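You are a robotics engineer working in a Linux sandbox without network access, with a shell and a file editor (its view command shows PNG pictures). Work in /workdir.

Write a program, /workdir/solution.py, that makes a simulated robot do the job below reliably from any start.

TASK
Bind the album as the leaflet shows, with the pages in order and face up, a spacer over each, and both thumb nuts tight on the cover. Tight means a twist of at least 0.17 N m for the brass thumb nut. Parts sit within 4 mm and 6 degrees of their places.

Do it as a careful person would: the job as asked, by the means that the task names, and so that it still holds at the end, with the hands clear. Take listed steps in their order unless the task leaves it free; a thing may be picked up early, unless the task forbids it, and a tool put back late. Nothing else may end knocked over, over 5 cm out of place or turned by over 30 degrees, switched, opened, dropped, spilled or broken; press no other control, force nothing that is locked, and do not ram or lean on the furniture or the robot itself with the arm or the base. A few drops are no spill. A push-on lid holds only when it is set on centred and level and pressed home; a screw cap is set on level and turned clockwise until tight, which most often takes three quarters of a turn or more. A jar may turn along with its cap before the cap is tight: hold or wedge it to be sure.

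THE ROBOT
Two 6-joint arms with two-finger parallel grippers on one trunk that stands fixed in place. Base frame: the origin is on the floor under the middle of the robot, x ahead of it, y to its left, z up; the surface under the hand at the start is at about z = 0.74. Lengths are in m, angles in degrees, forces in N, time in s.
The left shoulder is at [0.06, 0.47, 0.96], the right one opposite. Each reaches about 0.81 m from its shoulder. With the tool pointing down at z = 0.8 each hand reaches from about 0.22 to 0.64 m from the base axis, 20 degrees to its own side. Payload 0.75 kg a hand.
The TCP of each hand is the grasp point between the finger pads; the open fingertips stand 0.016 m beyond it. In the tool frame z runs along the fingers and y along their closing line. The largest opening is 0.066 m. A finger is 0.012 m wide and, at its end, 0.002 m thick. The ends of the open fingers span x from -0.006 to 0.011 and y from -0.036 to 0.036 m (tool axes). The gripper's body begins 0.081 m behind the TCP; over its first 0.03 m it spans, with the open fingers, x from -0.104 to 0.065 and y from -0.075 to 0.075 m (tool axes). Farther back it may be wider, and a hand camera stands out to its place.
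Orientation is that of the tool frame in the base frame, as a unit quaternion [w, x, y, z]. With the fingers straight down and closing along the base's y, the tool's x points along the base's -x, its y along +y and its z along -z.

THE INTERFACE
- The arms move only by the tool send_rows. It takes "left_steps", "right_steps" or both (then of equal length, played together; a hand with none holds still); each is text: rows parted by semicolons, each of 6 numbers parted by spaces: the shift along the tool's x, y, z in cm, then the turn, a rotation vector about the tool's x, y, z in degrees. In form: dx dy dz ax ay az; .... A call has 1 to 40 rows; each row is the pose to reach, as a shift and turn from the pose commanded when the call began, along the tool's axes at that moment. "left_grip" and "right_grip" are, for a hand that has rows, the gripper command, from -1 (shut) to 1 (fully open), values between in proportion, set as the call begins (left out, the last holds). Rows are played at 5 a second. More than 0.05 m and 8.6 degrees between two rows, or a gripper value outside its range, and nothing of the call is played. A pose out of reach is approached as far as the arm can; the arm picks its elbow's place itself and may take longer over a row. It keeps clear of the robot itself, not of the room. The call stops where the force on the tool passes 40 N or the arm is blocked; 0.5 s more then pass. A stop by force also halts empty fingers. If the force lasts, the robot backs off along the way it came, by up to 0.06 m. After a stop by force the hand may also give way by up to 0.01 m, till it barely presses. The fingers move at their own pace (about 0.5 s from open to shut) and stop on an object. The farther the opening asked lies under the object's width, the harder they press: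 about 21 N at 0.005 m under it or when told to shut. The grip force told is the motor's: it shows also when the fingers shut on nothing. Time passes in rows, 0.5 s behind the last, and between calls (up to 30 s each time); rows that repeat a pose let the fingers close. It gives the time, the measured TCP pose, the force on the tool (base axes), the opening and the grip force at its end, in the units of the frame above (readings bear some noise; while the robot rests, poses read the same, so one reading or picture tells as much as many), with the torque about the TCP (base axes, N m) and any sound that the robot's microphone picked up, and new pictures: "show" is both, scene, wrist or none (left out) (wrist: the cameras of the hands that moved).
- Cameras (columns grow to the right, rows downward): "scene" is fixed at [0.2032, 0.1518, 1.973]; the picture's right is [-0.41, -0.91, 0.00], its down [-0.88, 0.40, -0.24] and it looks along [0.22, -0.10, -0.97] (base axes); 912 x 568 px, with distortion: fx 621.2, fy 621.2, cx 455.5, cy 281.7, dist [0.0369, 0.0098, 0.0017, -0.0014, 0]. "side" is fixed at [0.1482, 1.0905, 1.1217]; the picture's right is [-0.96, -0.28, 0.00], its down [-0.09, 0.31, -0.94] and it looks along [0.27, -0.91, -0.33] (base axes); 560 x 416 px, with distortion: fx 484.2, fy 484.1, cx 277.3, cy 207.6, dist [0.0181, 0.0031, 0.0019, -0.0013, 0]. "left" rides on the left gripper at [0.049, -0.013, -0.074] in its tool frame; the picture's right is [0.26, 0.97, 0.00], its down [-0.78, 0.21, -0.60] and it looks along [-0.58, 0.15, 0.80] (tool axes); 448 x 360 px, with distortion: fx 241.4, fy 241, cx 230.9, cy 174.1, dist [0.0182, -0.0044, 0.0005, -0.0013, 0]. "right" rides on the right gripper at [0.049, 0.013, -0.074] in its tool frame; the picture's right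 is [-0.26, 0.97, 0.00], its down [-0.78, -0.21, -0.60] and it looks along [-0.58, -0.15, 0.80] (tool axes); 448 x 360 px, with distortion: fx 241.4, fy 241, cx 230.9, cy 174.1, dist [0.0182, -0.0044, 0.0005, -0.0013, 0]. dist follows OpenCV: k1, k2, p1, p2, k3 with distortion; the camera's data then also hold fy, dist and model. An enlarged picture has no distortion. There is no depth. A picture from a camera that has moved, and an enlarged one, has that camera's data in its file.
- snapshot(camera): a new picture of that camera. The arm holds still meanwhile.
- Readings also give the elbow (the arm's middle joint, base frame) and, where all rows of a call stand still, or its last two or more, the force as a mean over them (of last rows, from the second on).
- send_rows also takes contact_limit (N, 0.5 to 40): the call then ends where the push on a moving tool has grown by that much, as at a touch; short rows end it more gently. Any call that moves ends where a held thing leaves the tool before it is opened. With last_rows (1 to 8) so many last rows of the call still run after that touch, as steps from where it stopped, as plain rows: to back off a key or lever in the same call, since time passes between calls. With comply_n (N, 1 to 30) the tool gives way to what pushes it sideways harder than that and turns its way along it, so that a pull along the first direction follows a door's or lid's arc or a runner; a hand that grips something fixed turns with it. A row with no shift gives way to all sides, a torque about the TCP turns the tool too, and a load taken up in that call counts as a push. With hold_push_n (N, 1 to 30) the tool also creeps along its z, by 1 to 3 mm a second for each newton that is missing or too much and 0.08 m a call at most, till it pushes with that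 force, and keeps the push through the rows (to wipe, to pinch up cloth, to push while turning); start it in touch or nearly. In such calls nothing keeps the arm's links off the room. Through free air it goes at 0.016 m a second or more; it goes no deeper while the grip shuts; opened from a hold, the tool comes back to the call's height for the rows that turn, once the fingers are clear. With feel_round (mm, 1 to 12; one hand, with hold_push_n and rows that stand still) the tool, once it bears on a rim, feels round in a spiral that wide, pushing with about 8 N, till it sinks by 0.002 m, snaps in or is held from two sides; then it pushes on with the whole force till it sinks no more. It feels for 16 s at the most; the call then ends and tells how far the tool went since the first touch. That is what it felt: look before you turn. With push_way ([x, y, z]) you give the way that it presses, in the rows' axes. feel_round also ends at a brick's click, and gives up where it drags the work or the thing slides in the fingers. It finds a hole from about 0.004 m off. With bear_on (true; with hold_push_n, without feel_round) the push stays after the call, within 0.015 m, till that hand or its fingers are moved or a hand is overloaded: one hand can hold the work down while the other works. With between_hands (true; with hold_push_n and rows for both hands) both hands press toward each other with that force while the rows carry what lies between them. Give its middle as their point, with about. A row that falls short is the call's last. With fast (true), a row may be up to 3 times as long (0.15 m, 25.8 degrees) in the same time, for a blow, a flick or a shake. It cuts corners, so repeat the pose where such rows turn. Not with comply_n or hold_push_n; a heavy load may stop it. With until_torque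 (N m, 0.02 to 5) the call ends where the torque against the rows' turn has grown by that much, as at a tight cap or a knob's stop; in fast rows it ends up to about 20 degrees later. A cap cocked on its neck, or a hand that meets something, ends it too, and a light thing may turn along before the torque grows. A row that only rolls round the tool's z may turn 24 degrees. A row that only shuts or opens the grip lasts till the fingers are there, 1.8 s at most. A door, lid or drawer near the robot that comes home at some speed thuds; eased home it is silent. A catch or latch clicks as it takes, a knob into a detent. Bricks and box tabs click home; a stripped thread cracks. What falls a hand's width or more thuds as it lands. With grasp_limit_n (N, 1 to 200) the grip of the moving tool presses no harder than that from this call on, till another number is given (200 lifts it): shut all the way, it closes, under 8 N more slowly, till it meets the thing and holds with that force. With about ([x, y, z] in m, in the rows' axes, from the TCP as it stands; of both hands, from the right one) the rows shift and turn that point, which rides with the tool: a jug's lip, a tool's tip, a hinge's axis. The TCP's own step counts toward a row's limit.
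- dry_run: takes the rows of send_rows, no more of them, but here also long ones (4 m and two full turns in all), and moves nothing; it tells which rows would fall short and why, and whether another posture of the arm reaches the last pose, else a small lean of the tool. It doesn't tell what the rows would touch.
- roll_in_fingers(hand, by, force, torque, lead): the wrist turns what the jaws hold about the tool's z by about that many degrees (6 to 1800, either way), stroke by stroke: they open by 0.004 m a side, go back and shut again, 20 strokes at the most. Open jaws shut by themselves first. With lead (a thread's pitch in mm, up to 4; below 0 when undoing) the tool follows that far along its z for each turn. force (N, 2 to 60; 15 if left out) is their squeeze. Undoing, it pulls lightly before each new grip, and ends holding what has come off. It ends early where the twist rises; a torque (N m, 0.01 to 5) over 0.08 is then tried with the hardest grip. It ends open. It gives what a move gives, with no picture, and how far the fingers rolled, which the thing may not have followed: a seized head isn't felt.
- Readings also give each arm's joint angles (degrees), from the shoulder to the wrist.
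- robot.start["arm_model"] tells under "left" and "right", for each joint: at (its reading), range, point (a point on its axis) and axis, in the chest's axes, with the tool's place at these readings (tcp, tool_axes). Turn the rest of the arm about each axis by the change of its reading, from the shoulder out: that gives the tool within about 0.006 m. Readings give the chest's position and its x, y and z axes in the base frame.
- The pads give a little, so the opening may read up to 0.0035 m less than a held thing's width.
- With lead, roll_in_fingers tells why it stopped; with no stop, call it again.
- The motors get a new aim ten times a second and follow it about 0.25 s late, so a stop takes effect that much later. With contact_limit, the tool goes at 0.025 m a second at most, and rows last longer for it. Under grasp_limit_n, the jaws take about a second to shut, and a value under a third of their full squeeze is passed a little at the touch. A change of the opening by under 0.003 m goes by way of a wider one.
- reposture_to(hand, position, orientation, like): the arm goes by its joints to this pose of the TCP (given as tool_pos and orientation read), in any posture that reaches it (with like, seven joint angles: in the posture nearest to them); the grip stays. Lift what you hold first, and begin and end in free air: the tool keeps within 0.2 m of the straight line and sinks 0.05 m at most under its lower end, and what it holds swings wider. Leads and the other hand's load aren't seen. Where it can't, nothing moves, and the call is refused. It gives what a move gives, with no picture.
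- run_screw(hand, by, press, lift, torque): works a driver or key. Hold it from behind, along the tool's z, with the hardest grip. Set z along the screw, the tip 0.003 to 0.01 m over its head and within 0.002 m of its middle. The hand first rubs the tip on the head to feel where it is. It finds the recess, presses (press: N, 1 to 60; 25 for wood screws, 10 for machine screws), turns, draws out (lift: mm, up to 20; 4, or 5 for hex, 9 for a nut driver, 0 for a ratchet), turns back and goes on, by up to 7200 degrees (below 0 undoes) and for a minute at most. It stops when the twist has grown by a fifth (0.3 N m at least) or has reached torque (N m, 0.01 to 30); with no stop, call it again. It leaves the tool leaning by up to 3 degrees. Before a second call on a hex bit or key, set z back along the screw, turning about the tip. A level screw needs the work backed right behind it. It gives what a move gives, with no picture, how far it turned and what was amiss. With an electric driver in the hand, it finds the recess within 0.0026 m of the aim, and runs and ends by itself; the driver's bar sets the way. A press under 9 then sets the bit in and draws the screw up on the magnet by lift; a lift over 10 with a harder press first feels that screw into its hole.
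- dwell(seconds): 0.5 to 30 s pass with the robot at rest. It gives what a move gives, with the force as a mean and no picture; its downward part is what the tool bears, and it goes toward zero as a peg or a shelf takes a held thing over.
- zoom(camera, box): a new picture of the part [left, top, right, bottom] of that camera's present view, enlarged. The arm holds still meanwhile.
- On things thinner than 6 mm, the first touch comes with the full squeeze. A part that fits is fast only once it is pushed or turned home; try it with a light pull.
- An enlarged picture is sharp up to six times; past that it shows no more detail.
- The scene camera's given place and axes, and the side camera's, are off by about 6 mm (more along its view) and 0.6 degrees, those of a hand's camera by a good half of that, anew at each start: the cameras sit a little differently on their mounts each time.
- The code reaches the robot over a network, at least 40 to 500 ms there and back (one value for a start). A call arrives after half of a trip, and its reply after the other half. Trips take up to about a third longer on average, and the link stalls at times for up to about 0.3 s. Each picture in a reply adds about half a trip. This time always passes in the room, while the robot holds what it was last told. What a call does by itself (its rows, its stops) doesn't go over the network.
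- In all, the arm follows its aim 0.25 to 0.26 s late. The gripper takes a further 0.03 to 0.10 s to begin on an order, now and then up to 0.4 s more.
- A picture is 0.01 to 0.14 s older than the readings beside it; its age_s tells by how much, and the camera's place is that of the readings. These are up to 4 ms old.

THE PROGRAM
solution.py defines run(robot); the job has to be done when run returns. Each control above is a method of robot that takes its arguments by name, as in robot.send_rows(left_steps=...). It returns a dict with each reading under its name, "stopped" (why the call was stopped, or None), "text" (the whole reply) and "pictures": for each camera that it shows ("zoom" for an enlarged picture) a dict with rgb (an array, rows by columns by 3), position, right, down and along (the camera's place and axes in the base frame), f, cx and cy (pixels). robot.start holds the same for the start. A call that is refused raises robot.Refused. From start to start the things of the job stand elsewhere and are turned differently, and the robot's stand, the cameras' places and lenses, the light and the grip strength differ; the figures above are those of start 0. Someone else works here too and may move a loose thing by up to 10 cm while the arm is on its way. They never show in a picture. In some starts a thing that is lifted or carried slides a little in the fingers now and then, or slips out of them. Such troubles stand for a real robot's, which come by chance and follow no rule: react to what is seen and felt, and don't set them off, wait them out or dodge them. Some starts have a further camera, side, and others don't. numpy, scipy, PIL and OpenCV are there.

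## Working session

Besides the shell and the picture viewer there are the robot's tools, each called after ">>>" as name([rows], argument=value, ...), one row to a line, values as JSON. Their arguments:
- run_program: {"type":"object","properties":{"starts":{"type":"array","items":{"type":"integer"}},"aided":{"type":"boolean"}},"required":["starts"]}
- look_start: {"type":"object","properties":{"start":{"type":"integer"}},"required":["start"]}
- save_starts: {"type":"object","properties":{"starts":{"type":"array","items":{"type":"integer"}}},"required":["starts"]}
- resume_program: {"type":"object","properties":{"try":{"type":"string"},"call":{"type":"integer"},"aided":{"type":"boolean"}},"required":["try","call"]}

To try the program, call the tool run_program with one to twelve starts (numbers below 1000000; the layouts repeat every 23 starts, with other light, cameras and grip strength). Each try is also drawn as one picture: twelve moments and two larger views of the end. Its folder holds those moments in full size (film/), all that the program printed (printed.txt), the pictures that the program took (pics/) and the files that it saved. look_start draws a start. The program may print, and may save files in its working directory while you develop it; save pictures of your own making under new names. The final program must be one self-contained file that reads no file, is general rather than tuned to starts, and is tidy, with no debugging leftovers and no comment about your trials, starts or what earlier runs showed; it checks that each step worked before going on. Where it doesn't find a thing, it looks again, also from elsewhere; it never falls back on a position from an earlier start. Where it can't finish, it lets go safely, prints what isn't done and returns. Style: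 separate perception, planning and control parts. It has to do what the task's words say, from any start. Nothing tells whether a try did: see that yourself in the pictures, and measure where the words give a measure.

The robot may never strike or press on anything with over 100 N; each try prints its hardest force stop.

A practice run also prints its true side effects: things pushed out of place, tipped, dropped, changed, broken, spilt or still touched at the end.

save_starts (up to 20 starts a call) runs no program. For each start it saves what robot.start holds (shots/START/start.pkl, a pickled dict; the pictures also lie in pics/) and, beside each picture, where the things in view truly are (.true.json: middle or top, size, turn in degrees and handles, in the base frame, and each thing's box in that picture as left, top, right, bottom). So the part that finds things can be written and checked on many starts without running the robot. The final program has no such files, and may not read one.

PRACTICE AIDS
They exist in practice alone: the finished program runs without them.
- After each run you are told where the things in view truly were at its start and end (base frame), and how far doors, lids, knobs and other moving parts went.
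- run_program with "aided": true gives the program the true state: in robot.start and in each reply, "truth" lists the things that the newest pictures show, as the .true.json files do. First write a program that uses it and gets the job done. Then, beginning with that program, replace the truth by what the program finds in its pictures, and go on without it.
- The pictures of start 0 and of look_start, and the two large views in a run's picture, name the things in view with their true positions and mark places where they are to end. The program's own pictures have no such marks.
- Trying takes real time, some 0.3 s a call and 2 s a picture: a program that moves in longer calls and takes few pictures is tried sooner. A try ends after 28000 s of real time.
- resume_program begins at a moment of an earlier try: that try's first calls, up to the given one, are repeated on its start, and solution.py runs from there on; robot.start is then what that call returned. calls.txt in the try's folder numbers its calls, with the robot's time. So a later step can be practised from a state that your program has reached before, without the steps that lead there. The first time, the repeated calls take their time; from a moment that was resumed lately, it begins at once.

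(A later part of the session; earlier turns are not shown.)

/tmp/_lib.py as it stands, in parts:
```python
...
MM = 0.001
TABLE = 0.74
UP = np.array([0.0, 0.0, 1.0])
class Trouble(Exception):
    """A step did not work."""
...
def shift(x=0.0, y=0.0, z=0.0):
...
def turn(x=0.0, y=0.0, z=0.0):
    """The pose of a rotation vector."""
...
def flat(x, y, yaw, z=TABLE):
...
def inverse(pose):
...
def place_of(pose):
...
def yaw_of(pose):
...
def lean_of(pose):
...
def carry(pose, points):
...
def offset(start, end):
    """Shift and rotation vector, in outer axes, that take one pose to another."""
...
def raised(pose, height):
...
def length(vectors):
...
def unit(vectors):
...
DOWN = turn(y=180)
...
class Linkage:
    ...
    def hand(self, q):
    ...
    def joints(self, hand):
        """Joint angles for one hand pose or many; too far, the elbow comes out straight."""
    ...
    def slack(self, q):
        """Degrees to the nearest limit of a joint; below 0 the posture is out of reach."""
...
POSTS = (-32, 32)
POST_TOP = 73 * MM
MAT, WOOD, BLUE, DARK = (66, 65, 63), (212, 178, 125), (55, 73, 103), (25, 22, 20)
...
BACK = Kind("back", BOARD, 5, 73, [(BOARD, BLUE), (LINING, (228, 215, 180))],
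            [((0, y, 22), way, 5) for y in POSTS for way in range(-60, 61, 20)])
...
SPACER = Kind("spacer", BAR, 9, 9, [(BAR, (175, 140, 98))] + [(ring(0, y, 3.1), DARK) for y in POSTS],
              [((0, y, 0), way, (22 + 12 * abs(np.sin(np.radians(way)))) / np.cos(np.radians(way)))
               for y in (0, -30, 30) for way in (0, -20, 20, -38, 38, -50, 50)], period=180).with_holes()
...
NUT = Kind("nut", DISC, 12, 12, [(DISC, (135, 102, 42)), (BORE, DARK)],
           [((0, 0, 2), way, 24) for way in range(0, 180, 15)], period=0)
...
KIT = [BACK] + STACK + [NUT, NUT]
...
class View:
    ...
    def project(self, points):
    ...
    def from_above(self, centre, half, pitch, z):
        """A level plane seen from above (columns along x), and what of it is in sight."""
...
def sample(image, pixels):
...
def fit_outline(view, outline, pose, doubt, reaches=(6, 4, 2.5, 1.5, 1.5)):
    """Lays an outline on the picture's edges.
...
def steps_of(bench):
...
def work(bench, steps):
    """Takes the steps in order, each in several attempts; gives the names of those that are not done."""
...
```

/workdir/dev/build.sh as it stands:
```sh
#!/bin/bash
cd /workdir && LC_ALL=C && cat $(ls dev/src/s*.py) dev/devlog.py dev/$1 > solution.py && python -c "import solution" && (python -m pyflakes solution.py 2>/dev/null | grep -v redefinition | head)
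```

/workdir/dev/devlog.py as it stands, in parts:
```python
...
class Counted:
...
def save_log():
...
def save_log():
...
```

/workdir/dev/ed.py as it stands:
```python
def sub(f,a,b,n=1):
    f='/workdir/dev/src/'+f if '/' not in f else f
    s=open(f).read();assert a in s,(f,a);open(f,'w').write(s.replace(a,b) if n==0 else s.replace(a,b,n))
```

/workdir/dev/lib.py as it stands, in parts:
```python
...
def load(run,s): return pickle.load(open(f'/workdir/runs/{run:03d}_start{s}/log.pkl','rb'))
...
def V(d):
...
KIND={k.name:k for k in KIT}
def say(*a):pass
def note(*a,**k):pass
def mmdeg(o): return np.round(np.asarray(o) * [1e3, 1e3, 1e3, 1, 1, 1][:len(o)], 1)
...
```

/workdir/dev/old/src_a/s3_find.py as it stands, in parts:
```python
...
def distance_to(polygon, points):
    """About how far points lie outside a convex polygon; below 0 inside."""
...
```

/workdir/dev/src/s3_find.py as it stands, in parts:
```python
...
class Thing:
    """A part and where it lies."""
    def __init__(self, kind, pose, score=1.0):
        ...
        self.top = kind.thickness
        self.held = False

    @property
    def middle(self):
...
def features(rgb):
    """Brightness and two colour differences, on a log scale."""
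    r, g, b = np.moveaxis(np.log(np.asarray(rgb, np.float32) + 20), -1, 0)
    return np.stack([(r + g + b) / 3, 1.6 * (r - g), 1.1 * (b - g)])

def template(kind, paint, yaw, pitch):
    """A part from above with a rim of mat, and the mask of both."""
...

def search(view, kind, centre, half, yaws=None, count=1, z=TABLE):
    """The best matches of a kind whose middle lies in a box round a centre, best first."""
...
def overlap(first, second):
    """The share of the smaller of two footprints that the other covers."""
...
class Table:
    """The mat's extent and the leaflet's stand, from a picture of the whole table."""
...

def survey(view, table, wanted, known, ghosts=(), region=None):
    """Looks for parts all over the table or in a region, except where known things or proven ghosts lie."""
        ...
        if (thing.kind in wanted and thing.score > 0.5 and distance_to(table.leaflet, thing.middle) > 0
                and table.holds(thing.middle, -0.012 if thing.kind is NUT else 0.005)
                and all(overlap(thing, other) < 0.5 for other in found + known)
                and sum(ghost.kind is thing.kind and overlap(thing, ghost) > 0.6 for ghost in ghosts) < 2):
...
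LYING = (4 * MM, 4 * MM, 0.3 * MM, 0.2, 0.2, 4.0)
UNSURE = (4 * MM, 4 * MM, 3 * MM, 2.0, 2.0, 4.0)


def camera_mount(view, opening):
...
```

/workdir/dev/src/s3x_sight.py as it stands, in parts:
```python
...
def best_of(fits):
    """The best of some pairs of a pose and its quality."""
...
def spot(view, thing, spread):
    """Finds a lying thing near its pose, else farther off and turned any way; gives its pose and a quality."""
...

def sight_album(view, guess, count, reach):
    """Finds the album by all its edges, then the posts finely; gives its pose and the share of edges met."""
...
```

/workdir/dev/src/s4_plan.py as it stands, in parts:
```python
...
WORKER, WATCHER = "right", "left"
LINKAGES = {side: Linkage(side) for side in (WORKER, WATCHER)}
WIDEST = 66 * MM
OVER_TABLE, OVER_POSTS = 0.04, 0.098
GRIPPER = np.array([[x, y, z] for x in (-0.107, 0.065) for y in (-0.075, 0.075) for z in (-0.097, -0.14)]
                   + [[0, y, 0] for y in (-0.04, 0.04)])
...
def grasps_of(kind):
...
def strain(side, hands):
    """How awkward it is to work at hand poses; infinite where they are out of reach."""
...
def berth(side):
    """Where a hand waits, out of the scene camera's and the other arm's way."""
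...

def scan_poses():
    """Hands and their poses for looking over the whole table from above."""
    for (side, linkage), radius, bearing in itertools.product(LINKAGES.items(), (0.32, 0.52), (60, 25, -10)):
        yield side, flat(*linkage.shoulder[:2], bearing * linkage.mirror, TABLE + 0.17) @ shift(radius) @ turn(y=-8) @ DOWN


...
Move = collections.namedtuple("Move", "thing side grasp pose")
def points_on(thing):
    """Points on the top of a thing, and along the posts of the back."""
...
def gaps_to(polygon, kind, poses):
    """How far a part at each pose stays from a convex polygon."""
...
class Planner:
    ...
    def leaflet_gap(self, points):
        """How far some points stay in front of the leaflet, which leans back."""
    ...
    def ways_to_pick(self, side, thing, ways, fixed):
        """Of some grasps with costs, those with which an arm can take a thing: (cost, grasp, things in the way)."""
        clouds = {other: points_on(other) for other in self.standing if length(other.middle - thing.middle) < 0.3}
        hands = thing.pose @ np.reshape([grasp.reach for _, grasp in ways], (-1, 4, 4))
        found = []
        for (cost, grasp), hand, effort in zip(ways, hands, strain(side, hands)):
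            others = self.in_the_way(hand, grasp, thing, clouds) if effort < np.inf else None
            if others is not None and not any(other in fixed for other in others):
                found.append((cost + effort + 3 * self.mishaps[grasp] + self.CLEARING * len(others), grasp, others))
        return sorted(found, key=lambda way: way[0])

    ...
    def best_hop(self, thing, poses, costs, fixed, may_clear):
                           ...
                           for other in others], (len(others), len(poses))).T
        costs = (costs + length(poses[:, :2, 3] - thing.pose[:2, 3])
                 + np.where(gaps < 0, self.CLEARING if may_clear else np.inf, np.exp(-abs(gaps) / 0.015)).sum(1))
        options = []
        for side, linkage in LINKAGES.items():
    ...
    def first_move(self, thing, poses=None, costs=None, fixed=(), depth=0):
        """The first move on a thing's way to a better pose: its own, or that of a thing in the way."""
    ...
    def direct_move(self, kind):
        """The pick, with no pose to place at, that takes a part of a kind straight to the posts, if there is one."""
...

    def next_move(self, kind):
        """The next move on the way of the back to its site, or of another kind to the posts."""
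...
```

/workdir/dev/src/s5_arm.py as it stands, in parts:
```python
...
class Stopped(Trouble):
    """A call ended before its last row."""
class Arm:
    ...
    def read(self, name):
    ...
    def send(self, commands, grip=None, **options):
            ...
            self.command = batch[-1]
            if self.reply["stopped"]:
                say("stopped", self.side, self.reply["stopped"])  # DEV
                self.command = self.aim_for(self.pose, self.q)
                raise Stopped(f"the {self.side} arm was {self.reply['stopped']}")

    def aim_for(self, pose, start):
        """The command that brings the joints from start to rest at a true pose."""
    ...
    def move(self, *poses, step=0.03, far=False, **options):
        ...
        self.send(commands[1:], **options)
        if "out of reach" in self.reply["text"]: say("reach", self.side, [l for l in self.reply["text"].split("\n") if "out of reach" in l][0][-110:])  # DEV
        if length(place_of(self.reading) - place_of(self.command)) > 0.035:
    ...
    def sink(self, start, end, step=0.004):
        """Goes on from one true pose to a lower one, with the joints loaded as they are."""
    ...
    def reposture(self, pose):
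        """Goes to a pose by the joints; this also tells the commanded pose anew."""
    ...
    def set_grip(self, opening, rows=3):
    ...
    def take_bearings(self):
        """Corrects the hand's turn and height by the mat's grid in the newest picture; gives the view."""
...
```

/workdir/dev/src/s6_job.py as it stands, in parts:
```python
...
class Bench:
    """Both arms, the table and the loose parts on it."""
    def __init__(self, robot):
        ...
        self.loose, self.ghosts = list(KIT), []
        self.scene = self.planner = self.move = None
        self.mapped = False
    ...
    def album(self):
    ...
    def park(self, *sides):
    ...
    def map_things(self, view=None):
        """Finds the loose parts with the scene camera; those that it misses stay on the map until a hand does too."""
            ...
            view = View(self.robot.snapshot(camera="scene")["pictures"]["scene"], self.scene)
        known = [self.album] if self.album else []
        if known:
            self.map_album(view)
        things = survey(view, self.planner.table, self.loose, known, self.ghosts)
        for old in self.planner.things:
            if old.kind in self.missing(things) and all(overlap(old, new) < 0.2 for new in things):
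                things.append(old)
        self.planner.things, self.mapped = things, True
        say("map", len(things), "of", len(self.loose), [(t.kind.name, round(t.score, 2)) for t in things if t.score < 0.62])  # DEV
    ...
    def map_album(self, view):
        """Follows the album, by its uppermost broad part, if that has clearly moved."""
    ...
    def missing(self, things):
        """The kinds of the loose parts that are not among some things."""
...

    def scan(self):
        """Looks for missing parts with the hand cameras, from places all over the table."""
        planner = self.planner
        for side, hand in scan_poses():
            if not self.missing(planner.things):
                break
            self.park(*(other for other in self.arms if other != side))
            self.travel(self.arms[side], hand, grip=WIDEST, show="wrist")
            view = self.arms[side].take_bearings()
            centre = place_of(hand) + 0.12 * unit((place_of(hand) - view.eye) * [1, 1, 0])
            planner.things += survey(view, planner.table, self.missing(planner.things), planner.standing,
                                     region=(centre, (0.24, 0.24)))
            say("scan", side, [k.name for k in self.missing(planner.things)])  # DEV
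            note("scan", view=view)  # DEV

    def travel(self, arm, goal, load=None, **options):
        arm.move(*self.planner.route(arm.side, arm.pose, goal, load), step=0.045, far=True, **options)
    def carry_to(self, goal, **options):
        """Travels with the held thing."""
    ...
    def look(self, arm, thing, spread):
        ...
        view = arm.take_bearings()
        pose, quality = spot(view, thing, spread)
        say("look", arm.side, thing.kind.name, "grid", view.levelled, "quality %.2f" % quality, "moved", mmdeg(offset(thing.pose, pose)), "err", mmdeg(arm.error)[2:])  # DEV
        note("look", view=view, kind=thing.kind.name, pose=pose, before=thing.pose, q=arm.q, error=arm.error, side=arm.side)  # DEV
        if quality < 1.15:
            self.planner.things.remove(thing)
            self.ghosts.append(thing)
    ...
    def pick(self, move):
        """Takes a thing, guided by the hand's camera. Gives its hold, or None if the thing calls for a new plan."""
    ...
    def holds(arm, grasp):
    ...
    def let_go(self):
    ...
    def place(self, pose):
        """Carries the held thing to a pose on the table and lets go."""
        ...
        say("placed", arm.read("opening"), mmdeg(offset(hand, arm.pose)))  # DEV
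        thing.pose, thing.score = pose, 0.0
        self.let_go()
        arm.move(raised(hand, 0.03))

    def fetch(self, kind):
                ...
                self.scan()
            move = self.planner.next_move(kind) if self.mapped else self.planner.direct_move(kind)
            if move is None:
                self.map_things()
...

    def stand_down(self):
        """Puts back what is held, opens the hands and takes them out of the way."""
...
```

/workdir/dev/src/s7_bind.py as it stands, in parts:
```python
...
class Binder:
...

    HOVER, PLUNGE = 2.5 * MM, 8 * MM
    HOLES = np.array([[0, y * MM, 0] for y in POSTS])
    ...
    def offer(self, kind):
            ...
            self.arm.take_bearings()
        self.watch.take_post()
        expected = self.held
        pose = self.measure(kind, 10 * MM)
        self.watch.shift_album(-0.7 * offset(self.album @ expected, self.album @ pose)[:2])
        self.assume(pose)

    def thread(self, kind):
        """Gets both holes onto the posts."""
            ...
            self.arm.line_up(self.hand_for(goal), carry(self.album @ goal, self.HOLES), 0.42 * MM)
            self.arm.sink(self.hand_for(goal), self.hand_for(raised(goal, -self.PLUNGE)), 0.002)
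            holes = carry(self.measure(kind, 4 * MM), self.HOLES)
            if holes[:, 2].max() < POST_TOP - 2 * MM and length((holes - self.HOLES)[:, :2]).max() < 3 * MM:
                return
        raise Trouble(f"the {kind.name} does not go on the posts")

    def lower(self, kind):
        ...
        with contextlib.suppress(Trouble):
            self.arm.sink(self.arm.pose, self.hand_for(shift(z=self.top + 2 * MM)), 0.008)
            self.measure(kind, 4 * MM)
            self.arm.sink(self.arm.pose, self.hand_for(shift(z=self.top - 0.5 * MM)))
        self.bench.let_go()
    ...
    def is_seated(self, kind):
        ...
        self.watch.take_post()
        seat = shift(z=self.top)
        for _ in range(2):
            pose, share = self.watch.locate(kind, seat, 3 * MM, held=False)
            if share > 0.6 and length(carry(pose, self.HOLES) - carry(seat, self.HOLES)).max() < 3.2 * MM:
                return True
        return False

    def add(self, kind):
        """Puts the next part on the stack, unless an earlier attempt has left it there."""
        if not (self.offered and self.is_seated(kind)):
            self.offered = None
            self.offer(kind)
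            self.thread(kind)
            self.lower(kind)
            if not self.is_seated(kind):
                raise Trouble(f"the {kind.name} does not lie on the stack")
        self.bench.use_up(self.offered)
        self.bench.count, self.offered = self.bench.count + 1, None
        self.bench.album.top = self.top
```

```bash
cd /workdir/dev; cp -r src old/src_039; cat > /tmp/e.py <<'E'
import sys;sys.path.insert(0,'/workdir/dev')
from ed import sub
# ---- search with pluggable matchers
s=open('/workdir/dev/src/s3_find.py').read()
a=s.index('def search(view');b=s.index('    found = []\n    for _ in range(count):')
s=s[:a]+'''def colour_matcher(picture, seen, shape):
    """Rates templates by how their colours, with mat all round, go with a picture's."""
    spectra = rfft2(np.r_[picture, [(picture ** 2).sum(0), seen]].astype(np.float32), shape)

    def rate(model, mask):
        own = rfft2(np.r_[model * mask, [(model ** 2).sum(0) * mask, mask]], shape).conj()
        sums = irfft2(np.r_[spectra * own[4], own[:4] * spectra[4], [(spectra[:3] * own[:3]).sum(0)]], shape)
        area = np.maximum(sums[4], 1.0)
        spread = np.maximum(sums[3] - (sums[:3] ** 2).sum(0) / area, 0) + 0.01 * area
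        own_spread = np.maximum(sums[8] - (sums[5:8] ** 2).sum(0) / area, 0) + 0.01 * area
        match = (sums[9] - (sums[:3] * sums[5:8]).sum(0) / area) / np.sqrt(spread * own_spread)
        match -= 0.12 * length(np.moveaxis(sums[:3] - sums[5:8], 0, -1) * [0.5, 1, 1]) / area
        return match * np.minimum(1, area / mask.sum() / 0.6)

    return rate


def edge_field(picture):
    """The doubled direction of the edge at each pixel, as two planes, with a length of 1 where it is distinct."""
    down, across = np.gradient(picture, axis=(1, 2))
    field = ((across + 1j * down) ** 2).sum(0)
    return np.stack([field.real, field.imag]) / (abs(field) + 0.004)


def edge_matcher(picture, seen, shape):
    """Rates templates by their edges and mean colour, whatever lies round them."""
    inner = cv2.erode(seen.astype(np.float32), np.ones((3, 3)))
    spectra = rfft2(np.r_[edge_field(picture), picture, [inner]].astype(np.float32) * inner, shape)

    def rate(model, mask):
        field = edge_field(model)
        edges = np.hypot(*field)
        body = (mask > 0.5) * (abs(model).max(0) > 0.2) * (1 - edges)
        own = rfft2(np.r_[field, model * body, [body, edges]].astype(np.float32), shape).conj()
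        sums = irfft2(np.r_[spectra[2:5] * own[5] - own[2:5] * spectra[5], own[5:] * spectra[5],
                            [(spectra[:2] * own[:2]).sum(0)]], shape)
        colour = length(np.moveaxis(sums[:3], 0, -1) * [0.5, 1, 1]) / np.maximum(sums[3], 1.0)
        return sums[5] / np.maximum(sums[4], 0.6 * edges.sum()) - 0.5 * colour

    return rate


def search(view, kind, centre, half, yaws=None, count=1, z=TABLE, matcher=colour_matcher):
    """The best matches of a kind whose middle lies in a box round a centre, best first."""
    pitch = min(4 * MM, kind.radius / 8, np.ptp(kind.body, axis=0).min() / 8)
    if yaws is None:
        yaws = np.arange(0, max(kind.period, 1), 7.5)
    border = int((kind.radius + 8 * MM) / pitch) + 1
    image, seen, corner = view.from_above(centre, np.asarray(half) + border * pitch, pitch, z + kind.thickness)
    rows, columns = (n - 2 * border for n in seen.shape)
    rate = matcher(features(image) * seen, seen, [cv2.getOptimalDFTSize(n) for n in seen.shape])
    best, best_yaw = np.full((rows, columns), -1.0), np.zeros((rows, columns))
    for yaw, paint in itertools.product(yaws, kind.paints):
        match = rate(*template(kind, paint, yaw, pitch))[:rows, :columns]
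        best_yaw[match > best] = yaw
        best = np.maximum(best, match)
'''+s[b:]
open('/workdir/dev/src/s3_find.py','w').write(s)
sub('s3_find.py','''    """Brightness and two colour differences, on a log scale."""
    r, g, b = np.moveaxis(np.log(np.asarray(rgb, np.float32) + 20), -1, 0)
''','''    """Brightness and two colour differences, on a log scale that is 0 for the mat."""
    r, g, b = np.moveaxis(np.log((np.asarray(rgb, np.float32) + 20) / (np.float32(MAT) + 20)), -1, 0)
''')
sub('s3_find.py','''        self.held = False
''','''        self.held = self.fallen = False
''')
sub('s3_find.py','''def survey(view''','''def shows_holes(view, thing):
    """Whether a thing is darker at both holes than beside them."""
    spots = np.array([[[0, y + along, 0] for along in (0, -8, 8)] for y in POSTS]) * MM + thing.top * UP
    nudges = np.array([[x, y, 0] for x in range(-2, 3) for y in range(-6, 7)])[:, None, None] * MM
    level = sample(np.log(view.rgb.mean(2) + 20), view.project(carry(thing.pose, spots + nudges)))
    return (level[..., 1:].min(2) - level[..., 0]).min(1).max() > 0.17


def survey(view''')
sub('s3_find.py','''table.holds(thing.middle, -0.012 if thing.kind is NUT else 0.005)
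''','''table.holds(thing.middle, -0.015 if thing.kind in (NUT, SPACER) else 0.005)
                and (thing.kind is not SPACER or shows_holes(view, thing))
''')
sub('s3_find.py','''UNSURE = (4 * MM, 4 * MM, 3 * MM, 2.0, 2.0, 4.0)
''','''UNSURE = (4 * MM, 4 * MM, 3 * MM, 2.0, 2.0, 4.0)
PROPPED = (8 * MM, 8 * MM, 8 * MM, 6.0, 6.0, 5.0)
''')
# ---- fallen things
sub('s3x_sight.py','''def sight_album(''','''def spot_in_plane(view, kind, guess, spread, yaws):
    """The best match, on any ground, in the plane of a pose and round its middle, and its score."""
    camera, plane = view.pose, guess @ shift(z=-TABLE)
    view.pose = inverse(plane) @ camera
    match = search(view, kind, kind.middle, (spread, spread), yaws, matcher=edge_matcher)[0]
    view.pose = camera
    return plane @ match.pose, match.score


def spot_fallen(view, kind, guesses, spread, yaws=None):
    """Finds a thing that may lie on others, raised and tilted, from several guesses; gives its pose and a quality."""
    matches = sorted((spot_in_plane(view, kind, guess, spread, yaws) for guess in guesses), key=lambda fit: -fit[1])
    fits = []
    for pose, _ in matches[:6]:
        pose, share = fit_outline(view, kind.outline, pose, PROPPED, (8, 6, 4, 2.5, 1.5, 1.5))
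        fits.append((pose, share + spot_in_plane(view, kind, pose, 4 * MM, [0])[1]))
    return best_of(fits)


def resting_poses(kind, middle, highest):
    """Ways in which a part may lie, with its middle over a point and up to some height."""
    leans = [(lean * np.cos(way), lean * np.sin(way)) for lean, count in ((0, 1), (14, 6), (28, 8))
             for way in np.arange(count) * 2 * np.pi / count]
    return [shift(*middle[:2], TABLE + z) @ turn(*lean) @ shift(*-kind.middle)
            for z in np.arange(0.004, highest, 0.016) for lean in leans
            if np.sin(np.radians(np.hypot(*lean))) * 0.5 * kind.radius < z + 0.006]


def sight_album(''')
# ---- planning
sub('s4_plan.py','''def scan_poses():
    """Hands and their poses for looking over the whole table from above."""
    for (side, linkage), radius, bearing in itertools.product(LINKAGES.items(), (0.32, 0.52), (60, 25, -10)):
        yield side, flat(*linkage.shoulder[:2], bearing * linkage.mirror, TABLE + 0.17) @ shift(radius) @ turn(y=-8) @ DOWN
''','''def overlook(side, point):
    """A hand's pose for looking down on a point of the table."""
    shoulder = LINKAGES[side].shoulder[:2]
    x, y = point[:2] - shoulder
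    return (flat(*shoulder, np.degrees(np.arctan2(y, x)), TABLE + 0.17)
            @ shift(np.clip(np.hypot(x, y) - 0.06, 0.2, 0.46)) @ turn(y=8) @ DOWN)


def scan_points():
    """Hands, and points for them to look at, that cover the table."""
    return [(side, np.array([x, y * linkage.mirror])) for side, linkage in LINKAGES.items()
            for x, y in ((0.25, -0.14), (0.35, -0.06), (0.44, -0.2), (0.51, -0.38), (0.52, -0.51), (0.31, -0.4))]
''')
sub('s4_plan.py','''        clouds = {other: points_on(other) for other in self.standing if length(other.middle - thing.middle) < 0.3}
''','''        clouds = {other: points_on(other) - 3 * MM * UP * thing.fallen
                  for other in self.standing if length(other.middle - thing.middle) < 0.3}
''')
sub('s4_plan.py','''                found.append((cost + effort + 3 * self.mishaps[grasp] + self.CLEARING * len(others), grasp, others))
''','''                cost += effort + 3 * self.mishaps[grasp] + self.CLEARING * len(others)
                found.append((cost, grasp, [] if thing.fallen else others))
''')
sub('s4_plan.py','''        costs = (costs + length(poses[:, :2, 3] - thing.pose[:2, 3])
                 + np.where(gaps < 0, self.CLEARING if may_clear else np.inf, np.exp(-abs(gaps) / 0.015)).sum(1))
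''','''        clearing = self.CLEARING if may_clear and not thing.fallen else np.inf
        costs = (costs + length(poses[:, :2, 3] - thing.pose[:2, 3])
                 + np.where(gaps < 0, clearing, np.exp(-abs(gaps) / 0.015)).sum(1))
''')
sub('s4_plan.py','''    def next_move(self, kind):''','''    def rescue(self):
        """A move that takes a fallen thing off what it lies on, if there is one."""
        return next(filter(None, (self.first_move(thing) for thing in self.things if thing.fallen)), None)

    def next_move(self, kind):''')
# ---- arm
sub('s5_arm.py','''            if self.reply["stopped"]:
                say("stopped", self.side, self.reply["stopped"])  # DEV
                self.command = self.aim_for(self.pose, self.q)
                raise Stopped(f"the {self.side} arm was {self.reply['stopped']}")
''','''            why = self.reply["stopped"] or "out of reach" in self.reply["text"] and "sent out of reach"
            if why:
                say("stopped", self.side, why, [l[-100:] for l in self.reply["text"].split("\\n") if "out of reach" in l])  # DEV
                self.command = self.aim_for(self.pose, self.q)
                raise Stopped(f"the {self.side} arm was {why}")
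''')
s=open('/workdir/dev/src/s5_arm.py').read()
s=''.join(l for l in s.splitlines(True) if 'say("reach"' not in l);open('/workdir/dev/src/s5_arm.py','w').write(s)
# ---- bench
sub('s6_job.py','self.scene = self.planner = self.move = None','self.scene = self.planner = self.move = self.lost = None')
sub('s6_job.py','''        known = [self.album] if self.album else []
        if known:
            self.map_album(view)
        things = survey(view, self.planner.table, self.loose, known, self.ghosts)
        for old in self.planner.things:
            if old.kind in self.missing(things) and all(overlap(old, new) < 0.2 for new in things):
                things.append(old)
''','''        if self.album:
            self.map_album(view)
        fallen = [thing for thing in self.planner.things if thing.fallen]
        known = fallen + ([self.album] if self.album else [])
        seen = survey(view, self.planner.table, self.missing(fallen), known, self.ghosts)
        things = fallen + seen
        for old in self.planner.things:
            if not old.fallen and old.kind in self.missing(things) and all(overlap(old, new) < 0.2 for new in seen):
                things.append(old)
''')
sub('s6_job.py','''        for side, hand in scan_poses():
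            if not self.missing(planner.things):
                break
            self.park(*(other for other in self.arms if other != side))
            self.travel(self.arms[side], hand, grip=WIDEST, show="wrist")
            view = self.arms[side].take_bearings()
            centre = place_of(hand) + 0.12 * unit((place_of(hand) - view.eye) * [1, 1, 0])
            planner.things += survey(view, planner.table, self.missing(planner.things), planner.standing,
                                     region=(centre, (0.24, 0.24)))
''','''        for side, point in scan_points():
            if not self.missing(planner.things):
                break
            view = self.look_down(side, point)
            planner.things += survey(view, planner.table, self.missing(planner.things), planner.standing,
                                     region=(point, (0.26, 0.26)))
''')
sub('s6_job.py','''    def scan(self):''','''    def look_down(self, side, point):
        """A hand camera's view of a point on the table from above."""
        self.park(*(other for other in self.arms if other != side))
        self.travel(self.arms[side], overlook(side, point), grip=WIDEST, show="wrist")
        return self.arms[side].take_bearings()

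    def scan(self):''')
sub('s6_job.py','''    def travel(self''','''    def find_lost(self):
        """Looks for a thing where it fell, from several sides, and notes whether it lies on something."""
        (thing, side), self.lost = self.lost, None
        others = [other for other in self.planner.standing if other is not thing]
        high = any(other.kind is BACK and distance_to(other.footprint, thing.middle) < 0.12 for other in others)
        guesses = resting_poses(thing.kind, thing.middle, POST_TOP + 0.012 if high else 0.022)
        for aside in ((0, 0, 0), (0.06, 0.04, 0), (-0.04, -0.06, 0)):
            view = self.look_down(side, thing.middle + aside)
            pose, quality = spot_fallen(view, thing.kind, guesses, 0.08)
            say("find lost", thing.kind.name, "quality %.2f" % quality, mmdeg(offset(thing.pose, pose)), "z %.1f lean %.1f" % ((carry(pose, thing.kind.middle)[2] - TABLE) / MM, lean_of(pose)))  # DEV
            note("fallen", view=view, kind=thing.kind.name, pose=pose, before=thing.pose, high=high, others=[(o.kind.name, o.pose) for o in others], count=self.count)  # DEV
            if quality > 1.0:
                thing.pose, thing.score = pose, 0.0
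                thing.fallen = any(gaps_to(other.footprint, thing.kind, pose[None]) < 0.01 for other in others)
                if not thing.fallen:
                    thing.pose = flat(*pose[:2, 3], yaw_of(pose))
                return
        self.planner.things.remove(thing)

    def travel(self''')
sub('s6_job.py','''        pose, quality = spot(view, thing, spread)
''','''        if thing.fallen:
            pose, quality = spot_fallen(view, thing.kind, [thing.pose], spread, np.arange(-9, 10, 3))
        else:
            pose, quality = spot(view, thing, spread)
''')
sub('s6_job.py','''        if quality < 1.15:
''','''        if thing.fallen and quality < 1.0:
            self.lost = thing, arm.side
            raise Trouble(f"the {thing.kind.name} does not lie as it seemed")
        if not thing.fallen and quality < 1.15:
''')
sub('s6_job.py','''        thing.pose, thing.score = pose, 0.0
        self.let_go()
''','''        thing.fallen &= pose is thing.pose
        thing.pose, thing.score = pose, 0.0
        self.let_go()
''')
sub('s6_job.py','''            move = self.planner.next_move(kind) if self.mapped else self.planner.direct_move(kind)
''','''            move = self.planner.rescue() or (self.planner.next_move if self.mapped else self.planner.direct_move)(kind)
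''')
s=open('/workdir/dev/src/s6_job.py').read()
a=s.index('    def stand_down(self):')
s=s[:a]+'''    def put_back(self):
        """Puts the thing in the hand back where it lay, or notes where it has left the hand."""
        thing, side, grasp, _ = self.move
        arm = self.arms[side]
        if self.holds(arm, grasp):
            with contextlib.suppress(Trouble):
                self.place(thing.pose)
        if self.move:
            thing.pose, self.lost = arm.pose @ inverse(grasp.hold), (thing, side)
            self.let_go()

    def stand_down(self):
        """Frees the hands and takes them out of the way."""
        for side in (WATCHER, WORKER):
            arm = self.arms[side]
            if self.move and self.move.side == side:
                self.put_back()
            if arm.read("opening") < 40 * MM:
                arm.set_grip(44 * MM)
            with contextlib.suppress(Stopped):
                self.park(side)
            if arm.pose[2, 3] < TABLE + OVER_POSTS:
                arm.move(raised(arm.pose, OVER_POSTS))
            arm.reposture(berth(side))
        self.mapped = False

    def recover(self):
        """Clears the hands away after a step has failed, and sees how things lie."""
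        self.stand_down()
        if self.lost:
            self.find_lost()
        if self.planner:
            self.map_things()
'''
open('/workdir/dev/src/s6_job.py','w').write(s)
# ---- binder
sub('s7_bind.py','''            self.arm.sink(self.hand_for(goal), self.hand_for(raised(goal, -self.PLUNGE)), 0.002)
            holes = carry(self.measure(kind, 4 * MM), self.HOLES)
            if holes[:, 2].max() < POST_TOP - 2 * MM and length((holes - self.HOLES)[:, :2]).max() < 3 * MM:
                return
''','''            if (self.plunge(kind, self.hand_for(goal), raised(goal, -self.PLUNGE))
                    and self.plunge(kind, self.arm.pose, shift(z=self.PAST_THREAD))):
                return
''')
sub('s7_bind.py','''    def thread(self, kind):''','''    def plunge(self, kind, start, goal):
        """Sinks the hand from a pose till the part is at its goal; tells whether both holes have followed."""
        self.arm.sink(start, self.hand_for(goal), 0.002)
        miss = carry(self.measure(kind, 4 * MM), self.HOLES) - self.HOLES - goal[2, 3] * UP
        return miss[:, 2].max() < 3.4 * MM and length(miss[:, :2]).max() < 3 * MM

    def thread(self, kind):''')
sub('s7_bind.py','HOVER, PLUNGE = 2.5 * MM, 8 * MM','HOVER, PLUNGE, PAST_THREAD = 2.5 * MM, 8 * MM, 61 * MM')
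sub('s7_bind.py','''            self.arm.sink(self.arm.pose, self.hand_for(shift(z=self.top + 2 * MM)), 0.008)
            self.measure(kind, 4 * MM)
''','''            if self.top < self.PAST_THREAD - 0.015:
                self.arm.sink(self.arm.pose, self.hand_for(shift(z=self.top + 2 * MM)), 0.008)
                self.measure(kind, 4 * MM)
''')
sub('s7_bind.py','''        self.watch.take_post()
        seat = shift(z=self.top)
        for _ in range(2):
            pose, share = self.watch.locate(kind, seat, 3 * MM, held=False)
            if share > 0.6 and length(carry(pose, self.HOLES) - carry(seat, self.HOLES)).max() < 3.2 * MM:
                return True
''','''        seat = shift(z=self.top)
        for _ in range(2):
            with contextlib.suppress(Trouble):
                self.watch.take_post()
                pose, share = self.watch.locate(kind, seat, 3 * MM, held=False)
                if share > 0.6 and length(carry(pose, self.HOLES) - carry(seat, self.HOLES)).max() < 3.2 * MM:
                    return True
''')
sub('s7_bind.py','''        if not (self.offered and self.is_seated(kind)):
            self.offered = None
            self.offer(kind)
            self.thread(kind)
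            self.lower(kind)
            if not self.is_seated(kind):
                raise Trouble(f"the {kind.name} does not lie on the stack")
''','''        if not (self.offered and self.is_seated(kind)):
            self.offered = None
            self.offer(kind)
            self.thread(kind)
            self.lower(kind)
            if not self.is_seated(kind):
                self.offered.pose, self.bench.lost = self.album @ shift(z=self.top), (self.offered, WORKER)
                raise Trouble(f"the {kind.name} does not lie on the stack")
''')
E
python /tmp/e.py; cat > x11.py <<'E'


def run(robot):
    """Drop experiment: threads a few parts, then lets the others fall on things."""
    robot = Counted(robot); t0 = time.time()
    rng = np.random.default_rng(int(abs(robot.start['left_tool_pos'][0]) * 1e4))
    try:
        bench = Bench(robot)
        steps = steps_of(bench)
        work(bench, steps[:2 + int(rng.integers(1, 5))])
        bench.map_things()
        for n in range(14):
            if bench.planner.rescue():
                try:
                    move = bench.planner.rescue()
                    say('RESCUE', move.thing.kind.name, move.side, move.grasp.tilt)
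                    if bench.pick(move) is not None:
                        bench.place(move.pose); bench.map_things()
                    continue
                except Trouble as e:
                    say('TROUBLE', e); bench.recover(); continue
            P = bench.planner
            for i in rng.permutation(len(P.things)):
                thing = P.things[i]
                if thing.fallen or thing.kind is SPACER and rng.random() < .4: continue
                ways = [(w, side) for side in LINKAGES for w in P.ways_to_pick(side, thing, [(g.cost, g) for g in grasps_of(thing.kind) if not g.rough], P.standing)[:1]]
                if not ways: continue
                (_, grasp, _), side = min(ways, key=lambda w: w[0][0])
                targets = [o for o in P.things if o is not thing and (o.kind not in (NUT, SPACER) or thing.kind not in (NUT, SPACER))] + [P.album] * 3
                goal = None
                for _ in range(60):
                    o = targets[rng.integers(len(targets))]
                    m = o.middle + np.r_[rng.uniform(-1, 1, 2) * (.03 + .5 * o.kind.radius), 0]
                    g = flat(*m[:2], rng.uniform(0, 360), TABLE + (.095 if length(m - P.album.middle) < .2 else .05)) @ shift(*-thing.kind.middle) @ grasp.hold
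                    if strain(side, g) < 4 and strain(side, raised(g, -.05)) < 4 and P.table.holds(m, .06) and P.leaflet_gap(carry(g, GRIPPER)) > .04: goal = g; break
                if goal is not None: break
            else: break
            try:
                if bench.pick(Move(thing, side, grasp, thing.pose)) is None: continue
                bench.carry_to(goal)
                say('DROP', thing.kind.name, 'on', o.kind.name)
                bench.arms[side].set_grip(.05); bench.arms[side].set_grip(0)
            except Trouble as e: say('TROUBLE', e)
            bench.recover()
    except Exception:
        say(traceback.format_exc()); print(traceback.format_exc()[-600:])
    say('real', time.time() - t0)
    save_log()
E
./build.sh x11.py; cat > /tmp/t.py <<'E'
import sys;sys.path.insert(0,'/workdir/dev')
from lib import *
for side,p in scan_points()+[('right',np.array([.75,-.3])),('right',np.array([.2,0])),('right',np.array([.2,-.5]))]:
    h=overlook(side,p);print(side,p,LINKAGES[side].slack(LINKAGES[side].joints(h)).round(1))
for run,s in((39,13),(39,8)):
    v=V([k for t,k in load(run,s) if t=='map'][0]['view']);tb=Table(v);print([(t.kind.name[:3],round(t.score,2)) for t in survey(v,tb,KIT,[])])
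v=V([k for t,k in load(39,13) if t=='look'][4]['view']);k=[k for t,k in load(39,13) if t=='look'][4];th=Thing(KIND[k['kind']],k['pose'])
t0=time.time();G=resting_poses(th.kind,th.middle,.085);print(len(G));p,q=spot_fallen(v,th.kind,G,.08);print(th.kind.name,q,mmdeg(offset(th.pose,p)),time.time()-t0)
E
python /tmp/t.py
```

```text
right [ 0.25 -0.14] 38.7
right [ 0.35 -0.06] 40.4
right [ 0.44 -0.2 ] 44.4
right [ 0.51 -0.38] 45.1
right [ 0.52 -0.51] 44.8
right [ 0.31 -0.4 ] 14.7
left [0.25 0.14] 38.7
left [0.35 0.06] 40.4
left [0.44 0.2 ] 44.4
left [0.51 0.38] 45.1
left [0.52 0.51] 44.8
left [0.31 0.4 ] 14.7
right [ 0.75 -0.3 ] 38.0
right [0.2 0. ] 36.6
right [ 0.2 -0.5] 14.7
[('bac', np.float64(0.89)), ('pur', np.float64(0.86)), ('gre', np.float64(0.86)), ('pin', np.float64(0.85)), ('cov', np.float64(0.85)), ('yel', np.float64(0.84)), ('ora', np.float64(0.8)), ('spa', np.float64(0.84)), ('spa', np.float64(0.8)), ('spa', np.float64(0.79)), ('spa', np.float64(0.78)), ('nut', np.float64(0.81)), ('nut', np.float64(0.72)), ('spa', np.float64(0.61))]
[('bac', np.float64(0.92)), ('pur', np.float64(0.89)), ('cov', np.float64(0.88)), ('gre', np.float64(0.88)), ('pin', np.float64(0.87)), ('yel', np.float64(0.85)), ('ora', np.float64(0.79)), ('spa', np.float64(0.84)), ('spa', np.float64(0.84)), ('spa', np.float64(0.79)), ('spa', np.float64(0.79)), ('spa', np.float64(0.77)), ('nut', np.float64(0.74)), ('nut', np.float64(0.71))]
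76
back 1.5836172317596326 [ 0.   0.   0.2 -0.1 -0.2  0. ] 3.0901100635528564
```

>>> run_program(starts=[0,2,4,6,19,21], aided=true)

```text
start 0: the program ran to its end; ended at 470 s after 162 calls; force stops 0; side effects: none; picture: runs/040_start0/film.png
truly, at the start (base frame, m): album back middle [0.606, 0.064, 0.777], turned -14.0 degrees; orange album page middle [0.383, 0.334, 0.745], turned -85.0 degrees; album spacer middle [0.483, -0.057, 0.744], turned -172.0 degrees; green album page middle [0.362, -0.054, 0.745], turned 100.0 degrees; album spacer middle [0.647, -0.265, 0.744], turned 130.0 degrees; purple album page middle [0.585, 0.5, 0.745], turned 74.0 degrees; album spacer middle [0.614, -0.433, 0.744], turned 30.0 degrees; yellow album page middle [0.368, 0.534, 0.745], turned -68.0 degrees; album spacer middle [0.512, -0.235, 0.744], turned 72.0 degrees; pink album page middle [0.609, 0.259, 0.745], turned -48.0 degrees; album spacer middle [0.475, -0.414, 0.744], turned -43.0 degrees; album cover middle [0.35, -0.297, 0.747], turned -90.0 degrees; brass thumb nut middle [0.446, 0.068, 0.746], turned -165.0 degrees; brass thumb nut middle [0.535, -0.153, 0.746], turned -19.0 degrees
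truly, at the end (base frame, m): album back middle [0.373, -0.262, 0.777], turned -90.0 degrees; orange album page middle [0.375, -0.268, 0.75], turned -88.0 degrees; album spacer middle [0.483, -0.057, 0.744], turned -172.0 degrees; green album page middle [0.49, -0.47, 0.745], turned -90.0 degrees; album spacer middle [0.647, -0.265, 0.744], turned 130.0 degrees; purple album page middle [0.585, 0.5, 0.745], turned 74.0 degrees; album spacer middle [0.614, -0.433, 0.744], turned 30.0 degrees; yellow album page middle [0.368, 0.534, 0.745], turned -68.0 degrees; album spacer middle [0.512, -0.235, 0.744], turned 72.0 degrees; pink album page middle [0.609, 0.259, 0.745], turned -48.0 degrees; album spacer middle [0.522, -0.33, 0.744], turned -90.0 degrees; album cover middle [0.341, -0.47, 0.747], turned -90.0 degrees; brass thumb nut middle [0.546, 0.422, 0.747], turned -120.0 degrees; brass thumb nut middle [0.323, -0.114, 0.746], turned -84.0 degrees
While setting out the back: the right arm was stopped in row 7 (right hand): the held thing left the tool; the commanded pose is now the measured one

start 2: the program ran to its end; ended at 349 s after 138 calls; force stops 0; side effects: none; picture: runs/040_start2/film.png
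truly, at the start (base frame, m): album back middle [0.384, 0.013, 0.777], turned -101.0 degrees; orange album page middle [0.286, 0.199, 0.745], turned -89.0 degrees; album spacer middle [0.525, -0.14, 0.744], turned 94.0 degrees; green album page middle [0.318, -0.204, 0.745], turned -76.0 degrees; album spacer middle [0.495, -0.203, 0.744], turned -97.0 degrees; purple album page middle [0.57, 0.49, 0.745], turned 119.0 degrees; album spacer middle [0.485, -0.266, 0.744], turned -80.0 degrees; yellow album page middle [0.316, 0.431, 0.745], turned -91.0 degrees; album spacer middle [0.551, -0.077, 0.744], turned -107.0 degrees; pink album page middle [0.487, 0.223, 0.745], turned -73.0 degrees; album spacer middle [0.48, -0.394, 0.744], turned -163.0 degrees; album cover middle [0.326, -0.425, 0.747], turned 58.0 degrees; brass thumb nut middle [0.509, 0.096, 0.746], turned -37.0 degrees; brass thumb nut middle [0.281, 0.043, 0.746], turned 38.0 degrees
truly, at the end (base frame, m): album back middle [0.336, -0.211, 0.777], turned -88.0 degrees; orange album page middle [0.336, -0.217, 0.75], turned -88.0 degrees; album spacer middle [0.525, -0.14, 0.744], turned 94.0 degrees; green album page middle [0.587, -0.526, 0.745], turned -104.0 degrees; album spacer middle [0.495, -0.203, 0.744], turned -97.0 degrees; purple album page middle [0.57, 0.49, 0.745], turned 119.0 degrees; album spacer middle [0.485, -0.266, 0.744], turned -80.0 degrees; yellow album page middle [0.316, 0.431, 0.745], turned -91.0 degrees; album spacer middle [0.551, -0.077, 0.744], turned -107.0 degrees; pink album page middle [0.487, 0.223, 0.745], turned -73.0 degrees; album spacer middle [0.334, -0.149, 0.751], turned 92.0 degrees; album cover middle [0.326, -0.425, 0.747], turned 58.0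 degrees; brass thumb nut middle [0.531, 0.279, 0.747], turned 120.0 degrees; brass thumb nut middle [0.281, 0.043, 0.746], turned 38.0 degrees; album leaflet middle [0.778, 0.038, 0.873], turned -79.0 degrees

start 4: the program ran to its end; ended at 1003 s after 350 calls; force stops 0; side effects: none; picture: runs/040_start4/film.png
truly, at the start (base frame, m): album back middle [0.376, 0.08, 0.777], turned -94.0 degrees; orange album page middle [0.36, 0.295, 0.745], turned 62.0 degrees; album spacer middle [0.509, 0.084, 0.744], turned -142.0 degrees; green album page middle [0.376, -0.13, 0.745], turned -82.0 degrees; album spacer middle [0.579, -0.101, 0.744], turned -75.0 degrees; purple album page middle [0.594, 0.459, 0.745], turned -180.0 degrees; album spacer middle [0.555, -0.175, 0.744], turned -77.0 degrees; yellow album page middle [0.368, 0.52, 0.745], turned 76.0 degrees; album spacer middle [0.642, -0.237, 0.744], turned -97.0 degrees; pink album page middle [0.569, 0.266, 0.745], turned -79.0 degrees; album spacer middle [0.539, -0.367, 0.744], turned 150.0 degrees; album cover middle [0.382, -0.34, 0.747], turned -167.0 degrees; brass thumb nut middle [0.591, 0.132, 0.746], turned 163.0 degrees; brass thumb nut middle [0.482, -0.011, 0.746], turned -103.0 degrees
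truly, at the end (base frame, m): album back middle [0.423, -0.294, 0.777], turned -69.0 degrees; orange album page middle [0.427, -0.3, 0.75], turned -68.0 degrees; album spacer middle [0.509, 0.084, 0.744], turned -143.0 degrees; green album page middle [0.425, -0.3, 0.763], turned -69.0 degrees; album spacer middle [0.579, -0.101, 0.744], turned -75.0 degrees; purple album page middle [0.624, -0.465, 0.745], turned -150.0 degrees; album spacer middle [0.401, -0.236, 0.766], turned 112.0 degrees; yellow album page middle [0.607, -0.243, 0.745], turned 121.0 degrees; album spacer middle [0.368, -0.146, 0.744], turned 90.0 degrees; pink album page middle [0.337, 0.009, 0.745], turned -91.0 degrees; album spacer middle [0.401, -0.237, 0.751], turned -68.0 degrees; album cover middle [0.408, -0.36, 0.766], turned -138.0 degrees; brass thumb nut middle [0.369, -0.023, 0.748], turned 79.0 degrees; brass thumb nut middle [0.482, -0.011, 0.746], turned -103.0 degrees

start 6: the program ran to its end; ended at 634 s after 238 calls; force stops 0; side effects: none; picture: runs/040_start6/film.png
truly, at the start (base frame, m): album back middle [0.43, 0.147, 0.777], turned -90.0 degrees; orange album page middle [0.278, 0.227, 0.745], turned -105.0 degrees; album spacer middle [0.501, -0.011, 0.744], turned -20.0 degrees; green album page middle [0.264, -0.042, 0.745], turned 3.0 degrees; album spacer middle [0.406, -0.137, 0.744], turned -90.0 degrees; purple album page middle [0.5, 0.58, 0.745], turned 101.0 degrees; album spacer middle [0.553, -0.194, 0.744], turned -149.0 degrees; yellow album page middle [0.24, 0.553, 0.745], turned 84.0 degrees; album spacer middle [0.425, -0.183, 0.744], turned -91.0 degrees; pink album page middle [0.5, 0.346, 0.745], turned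 97.0 degrees; album spacer middle [0.438, -0.362, 0.744], turned 51.0 degrees; album cover middle [0.262, -0.227, 0.747], turned -103.0 degrees; brass thumb nut middle [0.53, 0.119, 0.746], turned -76.0 degrees; brass thumb nut middle [0.263, 0.078, 0.746], turned 33.0 degrees; album leaflet middle [0.718, 0.115, 0.873], turned -81.0 degrees
truly, at the end (base frame, m): album back middle [0.424, -0.294, 0.777], turned -92.0 degrees; orange album page middle [0.424, -0.301, 0.75], turned -92.0 degrees; album spacer middle [0.501, -0.011, 0.744], turned -20.0 degrees; green album page middle [0.423, -0.3, 0.761], turned -93.0 degrees; album spacer middle [0.374, -0.249, 0.762], turned 173.0 degrees; purple album page middle [0.504, 0.589, 0.745], turned 100.0 degrees; album spacer middle [0.553, -0.194, 0.744], turned -149.0 degrees; yellow album page middle [0.24, 0.553, 0.745], turned 84.0 degrees; album spacer middle [0.425, -0.183, 0.744], turned -91.0 degrees; pink album page middle [0.288, -0.061, 0.745], turned 179.0 degrees; album spacer middle [0.427, -0.232, 0.751], turned 88.0 degrees; album cover middle [0.262, -0.227, 0.747], turned -103.0 degrees; brass thumb nut middle [0.53, 0.119, 0.746], turned -76.0 degrees; brass thumb nut middle [0.442, 0.636, 0.748], turned -142.0 degrees

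start 19: the program ran to its end; ended at 625 s after 247 calls; force stops 0; side effects: none; picture: runs/040_start19/film.png
truly, at the start (base frame, m): album back middle [0.512, 0.068, 0.777], turned 79.0 degrees; orange album page middle [0.296, 0.256, 0.745], turned -86.0 degrees; album spacer middle [0.503, -0.076, 0.744], turned -96.0 degrees; green album page middle [0.309, -0.167, 0.745], turned -89.0 degrees; album spacer middle [0.461, -0.14, 0.744], turned -102.0 degrees; purple album page middle [0.559, 0.51, 0.745], turned -102.0 degrees; album spacer middle [0.591, -0.385, 0.744], turned 110.0 degrees; yellow album page middle [0.306, 0.554, 0.745], turned 74.0 degrees; album spacer middle [0.486, -0.26, 0.744], turned -93.0 degrees; pink album page middle [0.508, 0.284, 0.745], turned -94.0 degrees; album spacer middle [0.472, -0.322, 0.744], turned -90.0 degrees; album cover middle [0.325, -0.357, 0.747], turned -76.0 degrees; brass thumb nut middle [0.385, 0.025, 0.746], turned -127.0 degrees; brass thumb nut middle [0.414, -0.045, 0.746], turned 177.0 degrees
truly, at the end (base frame, m): album back middle [0.484, -0.29, 0.777], turned -69.0 degrees; orange album page middle [0.486, -0.297, 0.75], turned -69.0 degrees; album spacer middle [0.503, -0.076, 0.744], turned -96.0 degrees; green album page middle [0.486, -0.297, 0.761], turned -70.0 degrees; album spacer middle [0.462, -0.232, 0.751], turned 111.0 degrees; purple album page middle [0.559, 0.51, 0.745], turned -102.0 degrees; album spacer middle [0.591, -0.385, 0.744], turned 110.0 degrees; yellow album page middle [0.306, 0.554, 0.745], turned 74.0 degrees; album spacer middle [0.331, -0.504, 0.744], turned 91.0 degrees; pink album page middle [0.294, 0.009, 0.745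], turned -91.0 degrees; album spacer middle [0.497, -0.505, 0.744], turned -90.0 degrees; album cover middle [0.325, -0.357, 0.747], turned -76.0 degrees; brass thumb nut middle [0.343, 0.499, 0.748], turned 118.0 degrees; brass thumb nut middle [0.414, -0.045, 0.746], turned 177.0 degrees

start 21: the program ran to its end; ended at 994 s after 365 calls; force stops 0; side effects: none; picture: runs/040_start21/film.png
truly, at the start (base frame, m): album back middle [0.428, 0.137, 0.777], turned -92.0 degrees; orange album page middle [0.255, 0.282, 0.745], turned -87.0 degrees; album spacer middle [0.409, -0.001, 0.744], turned 50.0 degrees; green album page middle [0.243, -0.107, 0.745], turned -94.0 degrees; album spacer middle [0.362, -0.157, 0.744], turned -9.0 degrees; purple album page middle [0.486, 0.513, 0.745], turned -90.0 degrees; album spacer middle [0.494, -0.058, 0.744], turned -171.0 degrees; yellow album page middle [0.262, 0.51, 0.745], turned -104.0 degrees; album spacer middle [0.567, -0.208, 0.744], turned 112.0 degrees; pink album page middle [0.417, 0.319, 0.745], turned -92.0 degrees; album spacer middle [0.525, -0.325, 0.744], turned -87.0 degrees; album cover middle [0.328, -0.322, 0.747], turned -102.0 degrees; brass thumb nut middle [0.296, 0.121, 0.746], turned 82.0 degrees; brass thumb nut middle [0.535, 0.032, 0.746], turned -109.0 degrees; album leaflet middle [0.712, 0.215, 0.873], turned -76.0 degrees
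truly, at the end (base frame, m): album back middle [0.386, -0.304, 0.777], turned -90.0 degrees; orange album page middle [0.386, -0.311, 0.75], turned -90.0 degrees; album spacer middle [0.285, 0.03, 0.744], turned -74.0 degrees; green album page middle [0.384, -0.311, 0.761], turned -91.0 degrees; album spacer middle [0.385, -0.242, 0.762], turned 89.0 degrees; purple album page middle [0.519, -0.175, 0.745], turned -45.0 degrees; album spacer middle [0.534, -0.34, 0.744], turned -75.0 degrees; yellow album page middle [0.265, 0.288, 0.745], turned -105.0 degrees; album spacer middle [0.384, -0.242, 0.771], turned 34.0 degrees; pink album page middle [0.43, 0.167, 0.745], turned 121.0 degrees; album spacer middle [0.386, -0.242, 0.751], turned 90.0 degrees; album cover middle [0.291, -0.117, 0.747], turned -136.0 degrees; brass thumb nut middle [0.296, 0.121, 0.746], turned 82.0 degrees; brass thumb nut middle [0.535, 0.032, 0.746], turned -109.0 degrees
```

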